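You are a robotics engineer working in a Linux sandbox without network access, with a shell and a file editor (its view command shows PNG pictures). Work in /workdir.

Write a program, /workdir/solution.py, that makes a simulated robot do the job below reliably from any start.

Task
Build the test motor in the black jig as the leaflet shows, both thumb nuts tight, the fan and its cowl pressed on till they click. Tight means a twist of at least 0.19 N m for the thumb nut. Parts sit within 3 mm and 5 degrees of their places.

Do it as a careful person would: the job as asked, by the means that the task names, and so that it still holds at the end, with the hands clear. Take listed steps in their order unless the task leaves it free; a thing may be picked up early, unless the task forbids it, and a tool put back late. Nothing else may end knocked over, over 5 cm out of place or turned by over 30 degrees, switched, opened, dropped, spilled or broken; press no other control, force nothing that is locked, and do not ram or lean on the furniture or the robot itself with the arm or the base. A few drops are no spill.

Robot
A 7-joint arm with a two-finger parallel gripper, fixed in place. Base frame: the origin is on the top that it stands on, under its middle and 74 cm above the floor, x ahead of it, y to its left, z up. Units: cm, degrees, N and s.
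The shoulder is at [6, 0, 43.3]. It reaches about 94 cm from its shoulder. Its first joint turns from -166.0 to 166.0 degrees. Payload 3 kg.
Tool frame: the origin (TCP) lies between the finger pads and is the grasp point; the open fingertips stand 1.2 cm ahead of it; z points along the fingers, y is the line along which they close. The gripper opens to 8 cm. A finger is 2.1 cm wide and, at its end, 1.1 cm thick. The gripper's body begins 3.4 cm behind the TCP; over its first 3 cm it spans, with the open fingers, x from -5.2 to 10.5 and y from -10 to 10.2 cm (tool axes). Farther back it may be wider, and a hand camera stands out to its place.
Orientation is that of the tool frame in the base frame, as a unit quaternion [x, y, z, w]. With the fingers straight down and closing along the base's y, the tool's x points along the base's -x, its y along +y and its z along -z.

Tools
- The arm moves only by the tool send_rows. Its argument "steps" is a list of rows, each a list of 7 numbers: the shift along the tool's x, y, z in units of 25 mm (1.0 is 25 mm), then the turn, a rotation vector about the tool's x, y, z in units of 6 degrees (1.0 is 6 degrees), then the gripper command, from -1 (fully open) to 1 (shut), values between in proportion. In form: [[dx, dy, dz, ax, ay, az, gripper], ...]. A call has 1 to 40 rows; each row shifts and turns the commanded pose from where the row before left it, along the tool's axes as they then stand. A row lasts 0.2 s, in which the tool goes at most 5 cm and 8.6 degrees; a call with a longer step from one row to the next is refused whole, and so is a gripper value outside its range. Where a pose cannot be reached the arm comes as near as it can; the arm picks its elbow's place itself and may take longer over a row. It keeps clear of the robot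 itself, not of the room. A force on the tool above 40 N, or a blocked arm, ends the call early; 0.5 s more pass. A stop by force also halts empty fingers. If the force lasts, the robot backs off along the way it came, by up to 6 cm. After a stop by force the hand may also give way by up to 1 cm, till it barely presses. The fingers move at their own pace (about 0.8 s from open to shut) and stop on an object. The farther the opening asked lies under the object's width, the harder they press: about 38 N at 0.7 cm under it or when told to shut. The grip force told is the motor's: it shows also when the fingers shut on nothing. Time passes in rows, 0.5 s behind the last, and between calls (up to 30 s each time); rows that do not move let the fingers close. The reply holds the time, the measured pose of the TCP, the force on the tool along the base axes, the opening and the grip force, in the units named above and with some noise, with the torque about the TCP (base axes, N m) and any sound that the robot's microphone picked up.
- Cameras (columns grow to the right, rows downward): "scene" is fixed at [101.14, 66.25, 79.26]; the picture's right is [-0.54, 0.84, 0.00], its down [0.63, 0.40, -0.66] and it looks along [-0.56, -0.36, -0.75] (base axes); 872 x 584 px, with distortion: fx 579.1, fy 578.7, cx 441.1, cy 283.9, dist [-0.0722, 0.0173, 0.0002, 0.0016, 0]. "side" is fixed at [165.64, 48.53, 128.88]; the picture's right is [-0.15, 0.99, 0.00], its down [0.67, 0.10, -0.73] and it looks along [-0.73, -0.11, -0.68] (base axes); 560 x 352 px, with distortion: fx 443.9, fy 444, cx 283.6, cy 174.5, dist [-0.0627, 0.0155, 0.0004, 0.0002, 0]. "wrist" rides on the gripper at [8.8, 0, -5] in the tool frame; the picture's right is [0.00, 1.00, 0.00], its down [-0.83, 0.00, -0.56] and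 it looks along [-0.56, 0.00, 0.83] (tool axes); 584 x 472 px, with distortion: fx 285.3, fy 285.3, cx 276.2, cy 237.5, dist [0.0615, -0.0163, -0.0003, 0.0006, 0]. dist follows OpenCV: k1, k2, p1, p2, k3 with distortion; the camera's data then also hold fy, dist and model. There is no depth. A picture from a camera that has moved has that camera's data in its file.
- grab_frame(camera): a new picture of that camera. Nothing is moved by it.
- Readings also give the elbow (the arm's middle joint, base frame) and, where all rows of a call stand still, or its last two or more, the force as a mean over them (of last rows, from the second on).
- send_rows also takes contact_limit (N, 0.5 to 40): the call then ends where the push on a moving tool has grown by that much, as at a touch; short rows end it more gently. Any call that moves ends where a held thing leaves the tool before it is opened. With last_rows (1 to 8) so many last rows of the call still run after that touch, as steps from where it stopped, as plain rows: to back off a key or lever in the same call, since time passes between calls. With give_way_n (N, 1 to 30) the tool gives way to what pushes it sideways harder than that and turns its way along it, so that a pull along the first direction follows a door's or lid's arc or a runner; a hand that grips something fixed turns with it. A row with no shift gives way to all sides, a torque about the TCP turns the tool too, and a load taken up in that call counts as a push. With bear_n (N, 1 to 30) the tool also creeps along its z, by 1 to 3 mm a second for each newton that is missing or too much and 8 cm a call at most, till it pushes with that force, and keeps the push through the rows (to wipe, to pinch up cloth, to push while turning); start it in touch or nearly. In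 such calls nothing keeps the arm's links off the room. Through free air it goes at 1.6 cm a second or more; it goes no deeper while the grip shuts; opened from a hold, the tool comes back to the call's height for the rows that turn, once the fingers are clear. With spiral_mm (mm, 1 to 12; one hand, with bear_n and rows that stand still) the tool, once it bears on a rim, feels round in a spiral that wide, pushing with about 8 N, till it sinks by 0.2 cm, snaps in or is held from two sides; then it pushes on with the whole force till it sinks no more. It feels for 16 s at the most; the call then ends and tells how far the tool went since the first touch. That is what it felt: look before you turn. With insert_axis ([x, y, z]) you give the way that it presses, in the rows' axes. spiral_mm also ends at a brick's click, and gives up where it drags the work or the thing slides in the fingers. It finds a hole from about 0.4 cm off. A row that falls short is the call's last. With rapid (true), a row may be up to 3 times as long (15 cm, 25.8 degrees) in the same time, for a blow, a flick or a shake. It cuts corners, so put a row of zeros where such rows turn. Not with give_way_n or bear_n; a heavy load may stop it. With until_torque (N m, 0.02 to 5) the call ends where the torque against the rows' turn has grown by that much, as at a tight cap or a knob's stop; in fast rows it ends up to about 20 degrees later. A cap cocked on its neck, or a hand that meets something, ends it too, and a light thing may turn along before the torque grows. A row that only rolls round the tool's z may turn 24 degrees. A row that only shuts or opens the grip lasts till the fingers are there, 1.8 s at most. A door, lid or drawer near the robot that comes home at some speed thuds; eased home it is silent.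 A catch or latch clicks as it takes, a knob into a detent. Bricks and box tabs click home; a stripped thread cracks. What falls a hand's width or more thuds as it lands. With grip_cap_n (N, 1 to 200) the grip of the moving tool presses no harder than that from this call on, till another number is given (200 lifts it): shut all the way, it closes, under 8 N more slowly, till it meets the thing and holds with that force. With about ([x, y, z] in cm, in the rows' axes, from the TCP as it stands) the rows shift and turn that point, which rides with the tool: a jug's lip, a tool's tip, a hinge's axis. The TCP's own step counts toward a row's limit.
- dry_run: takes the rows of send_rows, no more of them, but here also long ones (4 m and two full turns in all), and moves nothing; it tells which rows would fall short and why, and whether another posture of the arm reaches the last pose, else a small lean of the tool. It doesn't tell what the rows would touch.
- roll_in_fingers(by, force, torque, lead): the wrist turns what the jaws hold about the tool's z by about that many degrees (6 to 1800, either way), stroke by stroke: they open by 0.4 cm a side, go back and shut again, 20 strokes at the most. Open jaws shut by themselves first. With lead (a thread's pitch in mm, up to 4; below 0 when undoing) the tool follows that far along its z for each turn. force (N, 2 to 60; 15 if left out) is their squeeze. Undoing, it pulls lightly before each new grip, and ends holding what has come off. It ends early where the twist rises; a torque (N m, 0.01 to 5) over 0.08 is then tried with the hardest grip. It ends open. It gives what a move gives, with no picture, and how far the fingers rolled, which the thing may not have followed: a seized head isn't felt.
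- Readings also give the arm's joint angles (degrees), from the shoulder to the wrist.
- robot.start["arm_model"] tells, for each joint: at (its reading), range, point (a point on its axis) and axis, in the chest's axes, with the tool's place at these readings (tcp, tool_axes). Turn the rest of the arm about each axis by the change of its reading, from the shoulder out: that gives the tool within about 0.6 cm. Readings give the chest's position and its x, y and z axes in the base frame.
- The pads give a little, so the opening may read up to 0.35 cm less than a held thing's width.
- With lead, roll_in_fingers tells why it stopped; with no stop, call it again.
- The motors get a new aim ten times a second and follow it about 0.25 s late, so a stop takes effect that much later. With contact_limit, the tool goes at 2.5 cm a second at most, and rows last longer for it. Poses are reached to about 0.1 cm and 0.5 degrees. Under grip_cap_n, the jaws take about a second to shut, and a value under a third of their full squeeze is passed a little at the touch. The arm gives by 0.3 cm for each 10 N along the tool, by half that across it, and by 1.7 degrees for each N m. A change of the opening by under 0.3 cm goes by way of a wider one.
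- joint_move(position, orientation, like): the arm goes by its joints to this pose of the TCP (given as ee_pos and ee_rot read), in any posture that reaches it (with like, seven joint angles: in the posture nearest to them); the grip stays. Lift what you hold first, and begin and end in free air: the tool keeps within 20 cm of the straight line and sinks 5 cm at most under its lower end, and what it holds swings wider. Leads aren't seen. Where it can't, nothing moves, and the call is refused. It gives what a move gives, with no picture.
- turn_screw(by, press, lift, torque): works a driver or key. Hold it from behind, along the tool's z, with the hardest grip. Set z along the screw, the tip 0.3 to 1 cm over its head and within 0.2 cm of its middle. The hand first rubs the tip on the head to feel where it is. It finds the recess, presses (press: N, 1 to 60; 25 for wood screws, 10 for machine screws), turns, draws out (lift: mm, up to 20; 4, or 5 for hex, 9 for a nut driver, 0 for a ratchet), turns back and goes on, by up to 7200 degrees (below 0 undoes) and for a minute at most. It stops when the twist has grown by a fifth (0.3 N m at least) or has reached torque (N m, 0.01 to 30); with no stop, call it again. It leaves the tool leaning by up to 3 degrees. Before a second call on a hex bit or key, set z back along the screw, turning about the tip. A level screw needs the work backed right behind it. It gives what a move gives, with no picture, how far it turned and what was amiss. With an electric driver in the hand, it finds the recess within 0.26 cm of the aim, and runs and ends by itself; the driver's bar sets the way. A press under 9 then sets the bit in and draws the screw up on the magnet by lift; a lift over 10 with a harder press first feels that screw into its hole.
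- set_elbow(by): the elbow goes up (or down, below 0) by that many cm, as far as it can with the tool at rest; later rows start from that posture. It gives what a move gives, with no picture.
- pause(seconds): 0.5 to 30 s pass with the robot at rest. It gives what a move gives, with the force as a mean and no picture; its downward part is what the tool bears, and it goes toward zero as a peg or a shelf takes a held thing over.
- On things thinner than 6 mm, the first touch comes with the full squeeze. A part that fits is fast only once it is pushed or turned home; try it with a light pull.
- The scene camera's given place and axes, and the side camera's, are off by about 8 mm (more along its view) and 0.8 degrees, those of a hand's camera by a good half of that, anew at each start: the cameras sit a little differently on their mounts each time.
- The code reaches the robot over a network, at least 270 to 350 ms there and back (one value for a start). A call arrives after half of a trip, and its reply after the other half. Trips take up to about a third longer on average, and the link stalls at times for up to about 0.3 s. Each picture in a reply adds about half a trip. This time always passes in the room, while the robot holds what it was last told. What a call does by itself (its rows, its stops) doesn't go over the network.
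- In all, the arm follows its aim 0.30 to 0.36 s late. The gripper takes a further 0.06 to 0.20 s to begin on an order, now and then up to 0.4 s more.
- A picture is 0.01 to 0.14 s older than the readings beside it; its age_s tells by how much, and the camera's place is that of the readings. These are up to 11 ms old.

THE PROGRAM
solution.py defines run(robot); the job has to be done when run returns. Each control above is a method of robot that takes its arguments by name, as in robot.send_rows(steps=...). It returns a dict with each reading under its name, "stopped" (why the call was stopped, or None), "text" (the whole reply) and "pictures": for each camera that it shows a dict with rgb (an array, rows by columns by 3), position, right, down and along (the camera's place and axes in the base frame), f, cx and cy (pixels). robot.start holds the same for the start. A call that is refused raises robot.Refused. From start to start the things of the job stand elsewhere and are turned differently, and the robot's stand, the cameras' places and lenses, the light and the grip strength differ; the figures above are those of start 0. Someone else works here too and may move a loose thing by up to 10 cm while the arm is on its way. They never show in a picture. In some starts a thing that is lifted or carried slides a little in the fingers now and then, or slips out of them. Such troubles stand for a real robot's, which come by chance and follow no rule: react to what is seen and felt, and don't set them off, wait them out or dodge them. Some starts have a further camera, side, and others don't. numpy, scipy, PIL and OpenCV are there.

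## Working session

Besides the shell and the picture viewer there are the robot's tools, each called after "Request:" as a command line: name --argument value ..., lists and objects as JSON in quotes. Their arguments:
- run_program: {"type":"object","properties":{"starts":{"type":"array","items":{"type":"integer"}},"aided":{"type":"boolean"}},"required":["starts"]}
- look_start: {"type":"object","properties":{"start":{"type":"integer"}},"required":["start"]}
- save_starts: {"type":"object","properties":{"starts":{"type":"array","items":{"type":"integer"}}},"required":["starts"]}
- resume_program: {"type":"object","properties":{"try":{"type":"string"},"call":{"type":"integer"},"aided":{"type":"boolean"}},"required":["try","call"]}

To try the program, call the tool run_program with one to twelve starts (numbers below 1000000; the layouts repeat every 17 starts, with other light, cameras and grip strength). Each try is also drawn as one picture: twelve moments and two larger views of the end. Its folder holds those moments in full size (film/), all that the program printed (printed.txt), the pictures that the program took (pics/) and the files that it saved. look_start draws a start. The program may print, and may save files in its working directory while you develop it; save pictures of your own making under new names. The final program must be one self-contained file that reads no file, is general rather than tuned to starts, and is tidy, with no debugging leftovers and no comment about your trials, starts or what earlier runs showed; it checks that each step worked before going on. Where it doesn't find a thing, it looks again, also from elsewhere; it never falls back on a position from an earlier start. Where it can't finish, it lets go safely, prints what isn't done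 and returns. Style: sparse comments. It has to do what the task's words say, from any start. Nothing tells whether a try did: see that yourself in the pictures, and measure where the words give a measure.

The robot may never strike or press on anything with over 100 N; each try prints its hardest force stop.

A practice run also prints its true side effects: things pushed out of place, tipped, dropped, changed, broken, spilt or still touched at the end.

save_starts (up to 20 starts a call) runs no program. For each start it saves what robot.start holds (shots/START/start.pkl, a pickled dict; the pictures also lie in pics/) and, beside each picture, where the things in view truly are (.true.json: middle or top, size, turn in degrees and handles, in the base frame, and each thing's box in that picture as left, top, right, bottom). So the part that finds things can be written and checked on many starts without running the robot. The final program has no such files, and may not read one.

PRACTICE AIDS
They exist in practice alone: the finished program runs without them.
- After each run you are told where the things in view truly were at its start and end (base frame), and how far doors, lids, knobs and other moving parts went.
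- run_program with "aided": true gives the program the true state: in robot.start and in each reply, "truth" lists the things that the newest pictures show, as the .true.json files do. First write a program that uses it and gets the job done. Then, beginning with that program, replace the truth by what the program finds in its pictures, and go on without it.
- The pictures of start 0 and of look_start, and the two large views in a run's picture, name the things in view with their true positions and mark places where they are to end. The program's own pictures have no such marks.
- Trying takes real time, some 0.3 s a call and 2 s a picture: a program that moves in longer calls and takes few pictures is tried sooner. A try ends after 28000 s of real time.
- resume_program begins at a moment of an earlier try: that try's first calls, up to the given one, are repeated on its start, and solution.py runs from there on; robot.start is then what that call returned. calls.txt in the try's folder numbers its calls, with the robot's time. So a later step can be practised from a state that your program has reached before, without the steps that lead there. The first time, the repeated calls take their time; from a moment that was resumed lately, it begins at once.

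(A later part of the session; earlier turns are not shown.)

```bash
cd /workdir; cat src/g_job.py
```

```text
# ---------------------------------------------------------------- the job

# The leaflet's steps: the part, its seat in the jig (x and the height of its foot),
# how far above the seat its close fit begins, how far above it a light push may end, and the hand's lean.
Step = namedtuple("Step", "kind x z entry play lean", defaults=[0.27, 0])
STEPS = [
    Step("front shield", 0, 3.0, 0.7),
    Step("bearing", 0, 3.75, 0.55, 0.47, -52),
    Step("stator", 0, 4.0, 0.3),
    Step("rotor", 0, 1.6, 3.4),
    Step("bearing", 0, 9.25, 3.65),
    Step("housing", 0, 4.0, 5.0),
    Step("rear shield", 0, 9.9, 3.0),
    Step("nut", STUD, 11.2, 1.2, 0.87),
    Step("nut", -STUD, 11.2, 1.2, 0.87),
    Step("fan", 0, 11.6, 1.3, 0.77),
    Step("cowl", 0, 11.2, 0.5, 0.37),
]
NUT_TORQUE, PROOF_TORQUE = 0.27, 0.24
FASTENED = "nut", "fan", "cowl"
SEATED = 0.42
RAKE_LEANS = -52, -42, 30, 15


class Job:
    def __init__(self, robot):
        self.parts = [Thing(step.kind, loose=True) for step in STEPS]
        self.arm = Arm(robot, [*self.parts, Thing("block")])
        self.sight = Sight(self.arm)
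        self.motor = []
        self.base = None
        self.part = self.held = self.taken = self.width = None

    def build(self):
        self.sight.explore()
        self.base = self.sight.bench
        for step in STEPS[len(self.motor):]:
            if step.kind in ("front shield", "rear shield"):
                self.persist(self.prepare)
            self.persist(self.add, step)

    def persist(self, action, *arguments):
        for tries_left in range(6, -1, -1):
            try:
                self.tidy()
                return action(*arguments)
            except Failed as trouble:
                if not tries_left:
                    raise
                print(f"Trying again: {trouble}.")

    def tidy(self):
        """After a mishap, puts down what is held, or finds what was lost."""
        arm, part = self.arm, self.part
        if part and arm.width < 0.3:
            trail, self.part, arm.load = arm.trail, None, NO_LOAD
            arm.grip(8)
            self.sight.find_again(part, trail, self.ledges(part))
        elif part:
            self.set_down()
        for part in self.parts:
            if part.pose is None:
                self.sight.find_again(part, [self.base[:3, 3]], self.ledges(part))

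    def ledges(self, part):
        """Places over the bench where a part may have been caught."""
        seats = [raised(self.base @ upright(step.x, 0, step.z), height)[:3, 3] for step in STEPS if step.kind == part.kind
                 for height in np.arange(0, step.entry + 0.5, 0.3)]
        return np.vstack([seats, grid(raised(self.base, 3), 14, 6, 0.4), grid(raised(self.base, 4), 10, 5, 0.4)])

    def prepare(self):
        """Brings out the parts that the hand could not get at when their turn comes."""
        motor = Thing("motor")
        self.arm.things.append(motor)
        try:
            for index, part in enumerate(self.parts):
                for _ in range(8 * part.loose):
                    motor.pose = self.base if index > 2 else None
                    reach = plan_grasp(self.arm, part, any_grip(part), good=0.4, skip=self.parts[:index])
                    motor.pose = None
                    if room(reach) > 0.4 or self.bring_out(part):
                        break
        finally:
            self.arm.things.remove(motor)

    def add(self, step):
        seat = self.base @ upright(step.x, 0, step.z)
        part = min((part for part in self.parts if part.loose and part.kind == step.kind),
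                   key=lambda part: offset(part.shape, part.pose, seat))
        if step.kind in FASTENED or offset(part.shape, part.pose, seat, 5) > SEATED:
            self.fetch(step.kind, GRIPS[step.kind][0]._replace(lean=step.lean))
            part = self.part
            self.mount(step, seat)
        if step.kind not in FASTENED:
            self.inspect(part, seat)
        part.loose = False
        self.motor.append(part)

    def fetch(self, kind, grip):
        """Takes a part with a grip, first moving it to a clear place where that needs it."""
        for _ in range(8):
            parts = [part for part in self.parts if part.loose and part.kind == kind]
            parts = [part for part in parts if part.middle[2] > 3 and norm((part.middle - self.base[:3, 3])[:2]) < 8] or parts
            rooms = [room(plan_grasp(self.arm, part, [grip])) * part.standing for part in parts]
            if max(rooms) <= 0.5:
                self.bring_out(max(parts, key=lambda part: room(plan_grasp(self.arm, part, any_grip(part)))), grip)
            elif self.pick(parts[np.argmax(rooms)], [grip]):
                return
        raise Failed(f"the {kind} could not be taken")

    def bring_out(self, part, grip=None):
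        """One move towards having a part stand in a clear place; tells whether it does now."""
        def graspable():
            return room(plan_grasp(self.arm, part, any_grip(part), good=0.25)) > 0.25

        if graspable():
            if self.pick(part):
                self.set_down(grip)
                return part.standing
            return False
        others = sorted((other for other in self.parts if other.loose and other is not part and other.pose is not None),
                        key=lambda other: norm(other.middle - part.middle))
        for plan, count in product((graspable, lambda: self.rake_grip(part)), range(5)):
            with without([other for other in others[:count] if plan is graspable or other.kind != "rear shield"]):
                found = plan()
            if found and count:
                self.bring_out(others[count - 1])
            elif found:
                self.rake(part, found)
            if found:
                return False
        raise Failed(f"the hand cannot get at the {part.kind}")

    def rake_grip(self, part):
        """The grip to hold the rear shield with, so that it can push a part into the open; or None."""
        rake = next(other for other in self.parts if other.kind == "rear shield")
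        model = Thing(rake.kind, np.eye(4))
        for lean in RAKE_LEANS if rake.loose and rake is not part else ():
            grip = EAR_GRIP._replace(lean=lean)
            sweep = plan_sweep(self.arm, part, rake, inverse(hand_poses(model, grip)[0]))
            if sweep and sweep.merit > FREEING:
                return grip
        return None

    def rake(self, part, grip):
        """Pushes a part out from under the stand with the rear shield."""
        arm, sight = self.arm, self.sight
        if not sight.review(sight.look_at(part.middle, 30, heading(-part.middle), 25), part):
            return
        self.fetch("rear shield", grip)
        self.check_hold()
        sweep = plan_sweep(arm, part, self.part, self.held)
        if not sweep:
            raise Failed(f"the {part.kind} cannot be pushed out")
        start = part.middle
        arm.travel(raised(sweep.poses[0], 0.8), sweep.joints)
        arm.jump(sweep.poses[0])
        for index, pose in enumerate(sweep.poses[1:]):
            if not arm.slide(pose, 0.6, contact_limit=7) and not index:
                arm.slide(sweep.poses[0])
                raise Failed("the rear shield met something under the stand")
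        part.pose = shifted(part.pose, sweep.end - start * (1, 1, 0))
        self.set_down()
        sight.find_again(part, [sweep.end])

    def pick(self, part, grips=None):
        """Grips and lifts a part; tells whether that worked."""
        arm, sight = self.arm, self.sight
        if not sight.review(sight.look_at(part.middle, 28), part):
            return False
        reach = plan_grasp(arm, part, grips or any_grip(part))
        if not reach:
            return False
        part.mishaps.append(reach.held)
        arm.grip(reach.opening)
        arm.travel(reach.above, reach.joints[-1])
        middle = part.middle
        if not sight.review(sight.snap(), part):
            part.mishaps.pop()
            return False
        pose = part.pose @ inverse(reach.held)
        if norm(rotvec(pose[:3, :3].T @ reach.pose[:3, :3])) > 12:
            pose = shifted(reach.pose, part.middle - middle)
        arm.travel(shifted(pose, reach.way), reach.joints[-1])
        if arm.slide(pose, 0.5, contact_limit=5):
            arm.grip(0)
        if arm.opening or arm.width < 0.5 or abs(arm.width + 0.12 - reach.grip.width) > 0.3 + abs(reach.grip.skew) / 16:
            arm.grip(reach.opening)
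            arm.slide(shifted(pose, reach.way))
            sight.find_again(part, [part.middle])
            return False
        self.take(part, reach)
        if not arm.slide(raised(pose, 0.5), 0.25, contact_limit=8):
            self.let_go(reach)
            raise Failed(f"the {part.kind} is stuck")
        arm.slide(shifted(arm.pose, reach.way), 1.0)
        return True

    def take(self, part, reach):
        self.part, self.taken, self.width = part, in_fingers(part.kind, reach.held), reach.grip.width
        part.pose, part.shape, part.mishaps = None, SHAPES[part.kind], []
        self.hold(self.taken)

    def hold(self, held):
        self.held = held
        self.arm.load = carry(held, self.part.shape.lines[::3, :3])

    def check_hold(self):
        """Measures how the part lies in the fingers; gives how far it has shifted since the last time."""
        before = self.held
        held, support = self.sight.in_hand(self.part, before)
        if support < 0.2:
            return np.inf
        self.hold(held)
        return offset(self.part.shape, held, before)

    def holds_well(self):
        """Whether the part lies in the fingers nearly as it was taken; a nut has to lie along the wrist's axis."""
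        x, _, z = (self.held @ inverse(self.taken))[:3, 3]
        tilt = tilt_of(inverse(self.taken) @ self.held)
        return abs(z) < 0.7 and (abs(x) < 0.25 and tilt < 4 if self.part.kind == "nut" else abs(x) < 0.6 and tilt < 10)

    def plan_release(self, pose, skip=(), spare=1.0, yaws=None):
        """The roomiest way to hold the part at a pose, with the turns that its shape allows."""
        part = self.part
        part.pose = pose
        poses = [pose @ upright(0, 0, 0, yaw) @ inverse(self.held) for yaw in yaws or range(0, 360, part.shape.period or 10)]
        reach = best_reach(self.arm, part, poses, min(self.width + spare, 8), skip)
        part.pose = None
        return reach

    def let_go(self, reach):
        arm, part = self.arm, self.part
        part.pose, arm.load, self.part = arm.pose @ self.held, NO_LOAD, None
        arm.grip(reach.opening)
        arm.slide(shifted(arm.pose, reach.way), 1.0)

    def clear_places(self):
        bench, things = self.sight.bench, self.arm.obstacles()
        places = grid(bench @ upright(0, 5), 76, 22, 2.0)
        space = np.minimum(gaps(things, places + UP, 13.0), gaps(things, places + 6.5 * UP, 13.0))
        space = np.minimum(space, gaps([Thing("motor", bench)], places + 6.5 * UP, 15.0) - 2)
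        merit = space - 0.05 * norm(places - self.arm.pose[:3, 3]) - 0.6 * np.maximum(abs(norm(places) - 54) - 14, 0)
        return peaks(spread(places, [heading(bench[:3, 0])]), merit + 30, 20, 6.0)

    def plan_set_down(self, grip):
        """A place for the held part, as nearly upright as the hand can turn it, where it can be taken again."""
        part, places = self.part, self.clear_places()
        if next(rests(part.kind, self.held), None) is None:
            self.hold(self.taken)
        for rest in rests(part.kind, self.held):
            tilt, best, best_gap = tilt_of(rest), None, 0.3
            later = Thing(part.kind, rest if tilt > TIPPING[part.kind] else np.eye(4))
            grips, settled = [grip] if later.standing else righting_grips(later)[:3], later.pose
            for index, (place, yaw) in enumerate(product(places, range(0, 360 if tilt else part.shape.period or 1, 45))):
                reach = self.plan_release(place @ upright(0, 0, 0, yaw) @ rest, (), 1.5, [0] if tilt else None)
                if room(reach) > best_gap:
                    later.pose = place @ upright(0, 0, 0, yaw) @ settled
                    gap = min(reach.gap, max(room(plan_grasp(self.arm, later, grips)), 0.35))
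                    if gap > best_gap:
                        best, best_gap = reach, gap
                if best_gap > max(1.2 - 0.03 * index, 0.75):
                    break
            if best:
                return best
        raise Failed(f"there is no clear place for the {part.kind}")

    def set_down(self, grip=None):
        arm, part = self.arm, self.part
        self.check_hold()
        reach = self.plan_set_down(grip or GRIPS[part.kind][0])
        planned = reach.pose @ self.held
        arm.travel(raised(reach.pose, 2))
        self.check_hold()
        goal = planned @ inverse(self.held)
        arm.jump(raised(goal, 2))
        arm.lower(goal[2, 3] - 0.8, 0.15, 3)
        self.let_go(reach)
        part.pose = planned
        if tilt_of(planned) > 1:
            self.sight.find_again(part, [part.middle])

    def mount(self, step, seat):
        arm, part = self.arm, self.part
        top = max([3.7] + [other.pose[2, 3] + other.shape.height for other in self.motor])
        lift = top + 1.2 - step.z
        skip, spare, yaws = (self.motor[:1], 0.7, (90, 270)) if step.lean else ((), 1.2, None)
        reach = self.plan_release(seat, skip, spare, yaws)
        if not reach:
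            raise Failed(f"there is no room for the hand with the {part.kind}")
        seat = reach.pose @ self.held
        for attempt in range(4):
            arm.travel(raised(reach.pose, lift))
            reach = self.check_hold() < np.inf and self.holds_well() and self.plan_release(seat, skip, spare, [0])
            if not reach:
                raise Failed(f"the {part.kind} slid in the fingers")
            arm.jump(raised(reach.pose, lift))
            if self.insert(step, reach.pose, attempt > 0):
                break
            arm.slide(raised(arm.pose, reach.pose[2, 3] + lift - arm.pose[2, 3]), 0.5)
        else:
            raise Failed(f"the {part.kind} did not go in")
        if step.kind == "nut" and not self.tighten(reach, seat):
            self.unscrew()
            raise Failed("the nut did not get tight on its seat")
        reach.way = UP * (max(top, step.z + part.shape.height) + 3.2 - reach.pose[2, 3])
        self.let_go(reach)
        part.pose = seat

    def insert(self, step, goal, feel):
        """Lowers the held part into its seat, if need be feeling round for it; tells whether it got there."""
        arm, depth = self.arm, goal[2, 3]

        def sinks(force):
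            return arm.lower(depth - 0.5, 0.25, force) - 0.5 < step.play

        arm.clicked = False
        if arm.slide(raised(goal, step.entry + 0.5), 0.5, contact_limit=5):
            arm.jump(raised(goal, step.entry + 0.5))
        if not (sinks(4) or sinks(7)):
            if not feel:
                return False
            arm.rows([[0] * 6] * 3, bear_n=8, spiral_mm=4, insert_axis=(-UP @ arm.pose[:3, :3]).tolist())
            arm.pose = frame(arm.measured[:3, 3], arm.pose[:3, :3])
            if not sinks(4) or step.entry < 3.2 and not arm.clicked and self.check_hold() > 0.35:
                return False
        if step.kind in ("fan", "cowl"):
            arm.lower(depth - 1.0, 0.15, 10 if arm.clicked else 22)
            return arm.clicked
        return True

    def tighten(self, reach, seat):
        """Runs a nut down and proves its twist with a slow turn; tells whether it is tight and on its seat."""
        arm = self.arm
        for count in range(12):
            arm.roll(by=1800, lead=1, torque=NUT_TORQUE, force=25)
            due = count > 1 or "twist" in arm.stopped
            self.unwind(reach)
            if due:
                arm.grip(0)
                arm.rows([[0, 0, 0, 0, 0, 0.15]] * 40, until_torque=PROOF_TORQUE)
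                arm.pose = arm.measured
                if "torque" in arm.stopped:
                    self.hold(inverse(arm.pose) @ seat)
                    self.check_hold()
                    return (arm.pose @ self.held)[2, 3] < seat[2, 3] + SEATED
        return False

    def unwind(self, reach):
        """Turns the open fingers back round the nut, so that the wrist has room for the next turn."""
        arm = self.arm
        arm.grip(reach.opening + 0.4)
        arm.slide(arm.pose @ upright(0, 0, 0, np.clip(reach.joints[0][6] - arm.joints[6], -170, 170)), contact_limit=5)
        arm.pose = arm.measured
        arm.slide(reach.pose, 0.3, contact_limit=5)

    def unscrew(self):
        arm = self.arm
        for _ in range(8):
            arm.roll(by=-1800, lead=-1, force=40)
            if arm.width < self.width + 0.3:
                break
        arm.grip(0)
        self.hold(self.taken)
        arm.slide(raised(arm.pose, 2.5), 0.5, contact_limit=6)

    def inspect(self, part, seat):
        arm, sight = self.arm, self.sight
        arm.grip(8)
        arm.jump(arm.pose)
        part.pose = sight.in_seat(part)
        if part.pose is None or offset(part.shape, part.pose, seat, 5) > SEATED:
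            raise Failed(f"the {part.kind} does not sit in its place")
        part.pose = seat @ upright(0, 0, 0, 180 * (part.pose[:3, 0] @ seat[:3, 0] < 0))
        if part.kind == "front shield":
            views = [sight.look_at(part.middle, 19, heading(seat[:3, 0]) + turned, -25) for turned in (-60, 60)]
            part.pose, _, _ = fit(part.shape, seat, list(filter(None, views)), (0.3, 0.3, 0, 0, 0, 3),
                                  sight.screens(part), (16, 4, 3, 2))
            self.base = raised(part.pose, -seat[2, 3])

    def withdraw(self, home):
        """Puts down what is still held and takes the hand away."""
        arm = self.arm
        for _ in range(3):
            with suppress(Failed):
                if self.part and arm.width > 0.3:
                    self.set_down()
        if self.part:
            with suppress(Failed):
                arm.lower(0, 0.5, 3)
            arm.load = NO_LOAD
            arm.grip(min(self.width + 1.5, 8))
        with suppress(Failed):
            if arm.bench is not None:
                arm.rise()
                arm.travel(home)


def run(robot):
    job = Job(robot)
    home = job.arm.pose
    try:
        job.build()
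    except Failed as trouble:
        print(f"Not done: {', '.join(step.kind for step in STEPS[len(job.motor):])} ({trouble}).")
    job.withdraw(home)
```

```bash
cd /workdir; cat src/c_kin.py src/d_room.py
```

```text
# ---------------------------------------------------------------- arm geometry

def dot(a, b):
    return (a * b).sum(-1)


def swing(axis, angle, v):
    """Turns vectors about an axis by angles in radians."""
    cos, sin = np.cos(angle)[..., None], np.sin(angle)[..., None]
    return v * cos + np.cross(axis, v) * sin + axis * dot(axis, v)[..., None] * (1 - cos)


def angle_about(axis, v, goal):
    return np.arctan2(dot(axis, np.cross(v, goal)), dot(v, goal) - dot(axis, v) * dot(axis, goal))


def two_turns(first, second, v, goal, branch):
    """Angles about two square axes, the second applied first, that bring v to goal; nan where none do."""
    a, b = dot(first, goal), dot(second, v)
    rest = dot(v, v) - a * a - b * b
    side = branch * np.sqrt(np.where(rest > 0, rest, np.nan))
    middle = a[..., None] * first + b[..., None] * second + side[..., None] * np.cross(first, second)
    return angle_about(first, middle, goal), angle_about(second, v, middle)


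class Kinematics:
    def __init__(self, start):
        model, chest = start["arm_model"], vec(*start["chest position"])
        self.at = vec(*model["at"])
        self.low, self.high = np.array(model["range"], float).T
        self.points = np.array(model["point"]) + chest
        self.axes = np.array(model["axis"]) / norm(model["axis"])[:, None]
        self.tool = frame(model["tcp"] + chest, turn(rotvec(np.array(model["tool_axes"]).T)))
        self.shoulder = self.points[0]

    def forward(self, joints):
        """Tool poses, joint points and joint axes for rows of joint angles."""
        pose = np.tile(np.eye(4), (len(joints), 1, 1))
        points, axes = [], []
        for point, axis, angle in zip(self.points, self.axes, (joints - self.at).T):
            points.append(pose[:, :3, :3] @ point + pose[:, :3, 3])
            axes.append(pose[:, :3, :3] @ axis)
            step = np.tile(np.eye(4), (len(joints), 1, 1))
            step[:, :3, :3] = turn(angle[:, None] * axis)
            step[:, :3, 3] = point - step[:, :3, :3] @ point
            pose = pose @ step
        return pose @ self.tool, np.stack(points, 1), np.stack(axes, 1)

    def postures(self, pose):
        """Rows of all joint angles that reach a pose, in steps of the last joint."""
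        axes, points = self.axes, self.points
        shoulder, elbow, wrist = points[0], points[3], points[4]
        move = pose @ inverse(self.tool)
        last = np.radians(np.arange(self.low[6] + 4, self.high[6] - 4, 1.5) - self.at[6])
        seen = points[6] + swing(axes[6], last, carry(inverse(move), shoulder[None]) - points[6]) - wrist
        upper, fore = (v - axes[3] * dot(axes[3], v) for v in (shoulder - elbow, wrist - elbow))
        cos = (dot(upper, upper) + dot(fore, fore) - dot(seen, seen)) / (2 * norm(upper) * norm(fore))
        inner = angle_about(axes[3], fore, upper)
        bend = inner - np.sign(inner) * np.arccos(np.where(abs(cos) < 0.999, cos, np.nan))
        branches = vec((1, 1), (1, -1), (-1, 1), (-1, -1)).T[..., None]
        roll, pitch = two_turns(axes[4], axes[5], seen,
                                elbow + swing(axes[3], -bend, shoulder - elbow) - wrist, branches[0])

        def by_shoulder(v):
            for axis, angle in zip(axes[3:], (bend, roll, pitch, last)):
                v = swing(axis, -angle, v)
            return v @ move[:3, :3].T

        base, lift = two_turns(axes[0], axes[1], axes[2] + 0 * seen, by_shoulder(axes[2]), branches[1])
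        swivel = angle_about(axes[2], axes[1], swing(axes[1], -lift, swing(axes[0], -base, by_shoulder(axes[1]))))
        joints = np.stack(np.broadcast_arrays(base, lift, swivel, bend, roll, pitch, last), -1).reshape(-1, 7)
        middle = (self.low + self.high) / 2
        joints = middle + wrap(np.degrees(joints[np.isfinite(joints).all(1)]) + self.at - middle)
        return joints[((joints > self.low + 3) & (joints < self.high - 3)).all(1) & (abs(joints[:, [2, 4]]) < 110).all(1)]

    def solve(self, pose, near=None):
        """The easiest posture for a pose, or the one nearest to given angles; None if there is none."""
        joints = self.postures(pose)
        if not len(joints):
            return None
        room = np.minimum(joints - self.low, self.high - joints)
        cost = (np.maximum(15 - room, 0) ** 2).sum(1) * 10
        if near is None:
            cost += joints[:, 2] ** 2 + 0.15 * joints[:, 4] ** 2
        else:
            cost += ((joints - near) ** 2).sum(1)
        return joints[cost.argmin()]


def shell(low, high, step=1.0):
    """Points on the faces of a box."""
    ticks = [np.linspace(a, b, int(np.ceil(abs(b - a) / step)) + 1) for a, b in zip(low, high)]
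    grid = np.stack(np.meshgrid(*ticks), -1).reshape(-1, 3)
    return grid[(np.isclose(grid, low) | np.isclose(grid, high)).any(1)]


def balls(points, radius=0.0):
    return np.c_[points, np.full(len(points), radius)]


def hand_balls():
    """The gripper's body with its camera and flange, as centres and radii in the tool frame."""
    round_part = np.linspace((0, -5.8, -7.7), (0, 6.2, -7.0), 9)
    box = shell((-3.15, -10.1, -10), (3.15, 10.25, -3.4), 1.3)
    box = box[norm(box[:, None] - round_part).min(1) > 4.6]
    fittings = [shell((-5.25, -1.7, -8), (-3.5, 1.7, -4.45), 1.8), shell((7.5, -1.4, -8.5), (10.6, 1.4, -5.1), 1.7)]
    return np.vstack([balls(round_part, 4.75), balls(np.vstack([box, *fittings])),
                      vec((5.8, 0, -8.2, 0.7), (0, 0, -13, 5), (0, 0, -18, 5.5), (0, 0, -24, 6), (-4.2, -4.2, -12.7, 3.8))])


HAND = hand_balls()


def finger_points(opening):
    finger = np.vstack([shell((-1.05, 0, -0.4), (1.05, 1.1, 1.2), 1.1), shell((-1.05, 0, -3.4), (1.05, 2.3, -0.4), 1.2)])
    finger[:, 1] += opening / 2
    return np.vstack([finger, finger * (1, -1, 1)])


def link_balls(points, axes):
    """Centres and radii of balls that cover the wrist, the forearm and the elbow."""
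    elbow, wrist, knuckle = points[:, 3], points[:, 4], points[:, 6] - 10.7 * axes[:, 6]
    centres = [wrist, wrist + 7 * axes[:, 5], (wrist + knuckle) / 2, wrist - 10 * axes[:, 4] + 6 * axes[:, 5],
               wrist - 19 * axes[:, 4], wrist - 28 * axes[:, 4], elbow]
    return np.stack(centres, 1), vec(6.5, 6.5, 6.5, 6, 7, 7.5, 10)


# ---------------------------------------------------------------- moving

def inside_bench(bench, points):
    """How far points lie from the bench's front edge, or from where the mat ends."""
    along, across = np.moveaxis(carry(inverse(bench), points)[..., :2], -1, 0)
    return np.minimum(across + 17.5, 60 - abs(along))


def least_gap(things, centres, radii, far=9.0):
    """For sets of balls, the least gap to the things or to the bench, which counts 2 cm lower."""
    floor = (centres[..., 2] - radii).min(-1)
    return np.minimum((gaps(things, centres, far) - radii).min(-1), np.where(floor > 0.08, floor + 2, floor - 0.1))


NO_LOAD = np.zeros((0, 3))
MOST_FOLDED = 167


class Slipped(Failed):
    """The part has left the fingers."""


class Refused(Failed):
    """The arm would not make a move."""


class Arm:
    def __init__(self, robot, things):
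        self.robot, self.things = robot, things
        self.kinematics = Kinematics(robot.start)
        self.opening = 8.0
        self.load = NO_LOAD
        self.bench = None
        self.trail = []
        self.clicked = False
        self.note(robot.start)
        self.pose = self.measured

    def note(self, reply):
        self.reply = reply
        self.stopped = reply.get("stopped") or "out of reach" * ("out of reach" in reply.get("text", ""))
        self.clicked |= any(sound in str(reply.get("heard")) for sound in ("snap", "click"))
        self.measured = frame(reply["ee_pos"], Rotation.from_quat(reply["ee_rot"]).as_matrix())
        self.joints = vec(*reply["joint angles"])
        self.width = reply["grip_width"]

    def obstacles(self, skip=()):
        return [thing for thing in self.things if thing.pose is not None and thing not in skip]

    def hand_clearance(self, tools, opening=None, skip=(), load=None):
        """For poses of the tool, the least gap between the room and the hand with its load."""
        fingers = finger_points(self.width if opening is None else opening)
        hand = np.vstack([HAND, balls(fingers), balls(self.load if load is None else load)])
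        return least_gap(self.obstacles(skip), carry(tools, hand[:, :3]), hand[:, 3])

    def clearance(self, joints, opening=None, skip=(), load=None):
        """The same for rows of joint angles, with the arm's links."""
        tools, points, axes = self.kinematics.forward(np.atleast_2d(joints))
        links = least_gap(self.obstacles(skip), *link_balls(points, axes), 14.0)
        return np.minimum(links, self.hand_clearance(tools, opening, skip, load))

    def posture(self, pose, near=None):
        return self.kinematics.solve(pose, near)

    def postures(self, poses):
        """Joint angles that follow a list of poses without a change of posture, or None."""
        path = []
        for pose in poses:
            joints = self.posture(pose, path[-1] if path else None)
            if joints is None or path and abs(joints - path[-1]).max() > 40:
                return None
            path.append(joints)

    def waypoints(self, pose, joints):
        """A pose, and others above it, leaning or farther from the arm's column, and over the jig, with their postures."""
        outwards = level(heading(pose[:3, 3] - self.kinematics.shoulder))
        vias = [shifted(pose, UP * up + outwards * out) for up in (0.5, 3, 6, 10, 15, 22, 30) for out in (0, 7, 15)]
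        vias += [frame(pose[:3, 3] + UP * up, turn(np.cross(UP, outwards) * 25) @ pose[:3, :3]) for up in (6, 12, 18)]
        vias += [hand_at(self.bench[:3, 3] + UP * height, heading(self.bench[:3, 3])) for height in (28, 40)]
        stops = [(via, self.posture(via, joints)) for via in vias[1:]]
        return [(pose, joints)] + [(via, q) for via, q in stops if q is not None and q[3] < MOST_FOLDED + 5]

    def route(self, goal, joints, barred):
        """The shortest and lowest way to a pose that keeps clear of the room, and a load over the bench."""
        inside = min(5, *inside_bench(self.bench, vec(self.pose[:3, 3], goal[:3, 3]))) - 1 if len(self.load) else -np.inf
        enough = min(2.0, self.clearance([self.joints, joints]).min() - 0.15)

        @lru_cache(None)
        def leg(first, second):
            if second in barred and first == tuple(self.joints):
                return -np.inf
            sweep = np.linspace(first, second, int(abs(vec(*second) - first).max() / 2) + 2)
            strays = inside_bench(self.bench, self.kinematics.forward(sweep)[0][:, :3, 3]).min() < inside
            return min(self.clearance(sweep).min(), 0.5 if strays else np.inf)

        def cost(route):
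            postures = np.array([self.joints] + [q for _, q in route])
            folded = (postures[1:-1, 3] > MOST_FOLDED).sum()
            return norm(np.diff(postures, axis=0)).sum() / 10 + len(route) + max(pose[2, 3] for pose, _ in route) / 3 + 30 * folded

        def routes():
            yield [(goal, joints)]
            firsts, lasts = self.waypoints(self.pose, self.joints), self.waypoints(goal, joints)
            yield from sorted(([first] * (first is not firsts[0]) + [last] * (last is not lasts[0]) + [lasts[0]]
                               for first, last in product(firsts, lasts)), key=cost)

        best, best_gap = None, min(enough, 0.3)
        for route in routes():
            stops = [tuple(self.joints)] + [tuple(q) for _, q in route]
            legs = list(zip(stops, stops[1:]))
            if all(leg(*ends) >= best_gap for ends in legs[::2] + legs[1::2]):
                best, best_gap = route, min(leg(*ends) for ends in legs) + 0.1
                if best_gap > enough:
                    break
        if best is None:
            raise Failed("there is no clear way for the arm")
        return best

    def stages(self, pose, joints):
        """Splits a move so that no piece of it swings a load far."""
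        sweep, up = np.linspace(self.joints, joints, 40)[:-2], self.pose[2, :3]
        for tool, q in zip(self.kinematics.forward(sweep)[0], sweep):
            if len(self.load) and tool[2, :3] @ up < np.cos(np.radians(13)):
                up = tool[2, :3]
                yield tool, q
        yield pose, joints

    def travel(self, goal, joints=None):
        """Goes through free air to a pose."""
        joints = self.posture(goal) if joints is None else joints
        if joints is None:
            raise Failed("a pose is out of reach")
        barred = []
        while True:
            try:
                for pose, q in self.route(goal, joints, barred):
                    for stage in self.stages(pose, q):
                        self.jump(*stage)
                return
            except Refused:
                barred.append(tuple(q))
                if len(barred) > 5:
                    raise

    def rise(self):
        """Lifts the hand over all parts."""
        lowest = carry(self.pose, np.vstack([HAND[:, :3], finger_points(8), self.load]))[:, 2].min()
        if lowest < 13:
            stops = self.waypoints(raised(self.pose, 13 - lowest), self.joints)[1:]
            self.travel(*min(stops, key=lambda stop: norm(stop[1] - self.joints)
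                             + 99 * (self.clearance(stop[1])[0] < 2 or stop[1][3] > MOST_FOLDED)))

    def jump(self, pose, joints=None):
        """One move by the joints, which ends more exactly than rows do; a short one may go by rows instead."""
        joints = self.joints if joints is None else joints
        try:
            self.note(self.robot.joint_move(position=pose[:3, 3].tolist(), like=joints.tolist(),
                                            orientation=Rotation.from_matrix(pose[:3, :3]).as_quat().tolist()))
            self.pose = self.measured if self.stopped else pose
            self.check_load()
        except self.robot.Refused as refusal:
            if abs(joints - self.joints).max() > 25 or norm(pose[:3, 3] - self.pose[:3, 3]) > 9:
                raise Refused(f"a move was refused: {refusal}")
            self.slide(pose, 1.0, contact_limit=8)
        if self.stopped:
            raise Failed(f"a move was stopped: {self.stopped}")

    def check_load(self):
        self.trail = self.trail[-1:] + [self.measured[:3, 3]]
        if len(self.load) and self.width < 0.3:
            self.pose = self.measured
            raise Slipped("the part slipped out of the fingers")

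    def rows(self, rows, **options):
        grip = float(np.clip(1 - self.opening / 4, -1, 1))
        self.note(self.robot.send_rows(steps=[[*map(float, row), grip] for row in rows], **options))
        self.check_load()

    def slide(self, goal, pace=2.0, **options):
        """Goes straight to a pose, pace cm a row; tells whether it got there without a stop."""
        start = self.pose
        shift, spin = goal[:3, 3] - start[:3, 3], rotvec(start[:3, :3].T @ goal[:3, :3])
        count = int(np.clip(np.ceil(max(norm(shift) / pace, norm(spin) / 6)), 1, 40))
        self.rows([[*(shift @ start[:3, :3] @ turn(spin * i / count) / count / 2.5), *(spin / count / 6)]
                   for i in range(count)], **options)
        if "out of reach" in self.stopped:
            goal = self.measured
        elif self.stopped:
            done = (self.measured[:3, 3] - start[:3, 3]) @ shift / max(shift @ shift, 1e-6)
            goal = frame(start[:3, 3] + shift * done, start[:3, :3] @ turn(spin * np.clip(done, 0, 1)))
        self.pose = goal
        return not self.stopped

    def lower(self, height, pace, limit):
        """Goes straight down to a height, or till it pushes with the limit; gives how far above that it ended."""
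        self.slide(raised(self.pose, height - self.pose[2, 3]), pace, contact_limit=limit)
        return self.measured[2, 3] - height

    def grip(self, opening):
        self.opening = opening
        self.rows([[0] * 6])

    def roll(self, **options):
        self.note(self.robot.roll_in_fingers(**options))
        self.pose, self.opening = self.measured, self.width
        self.check_load()
```

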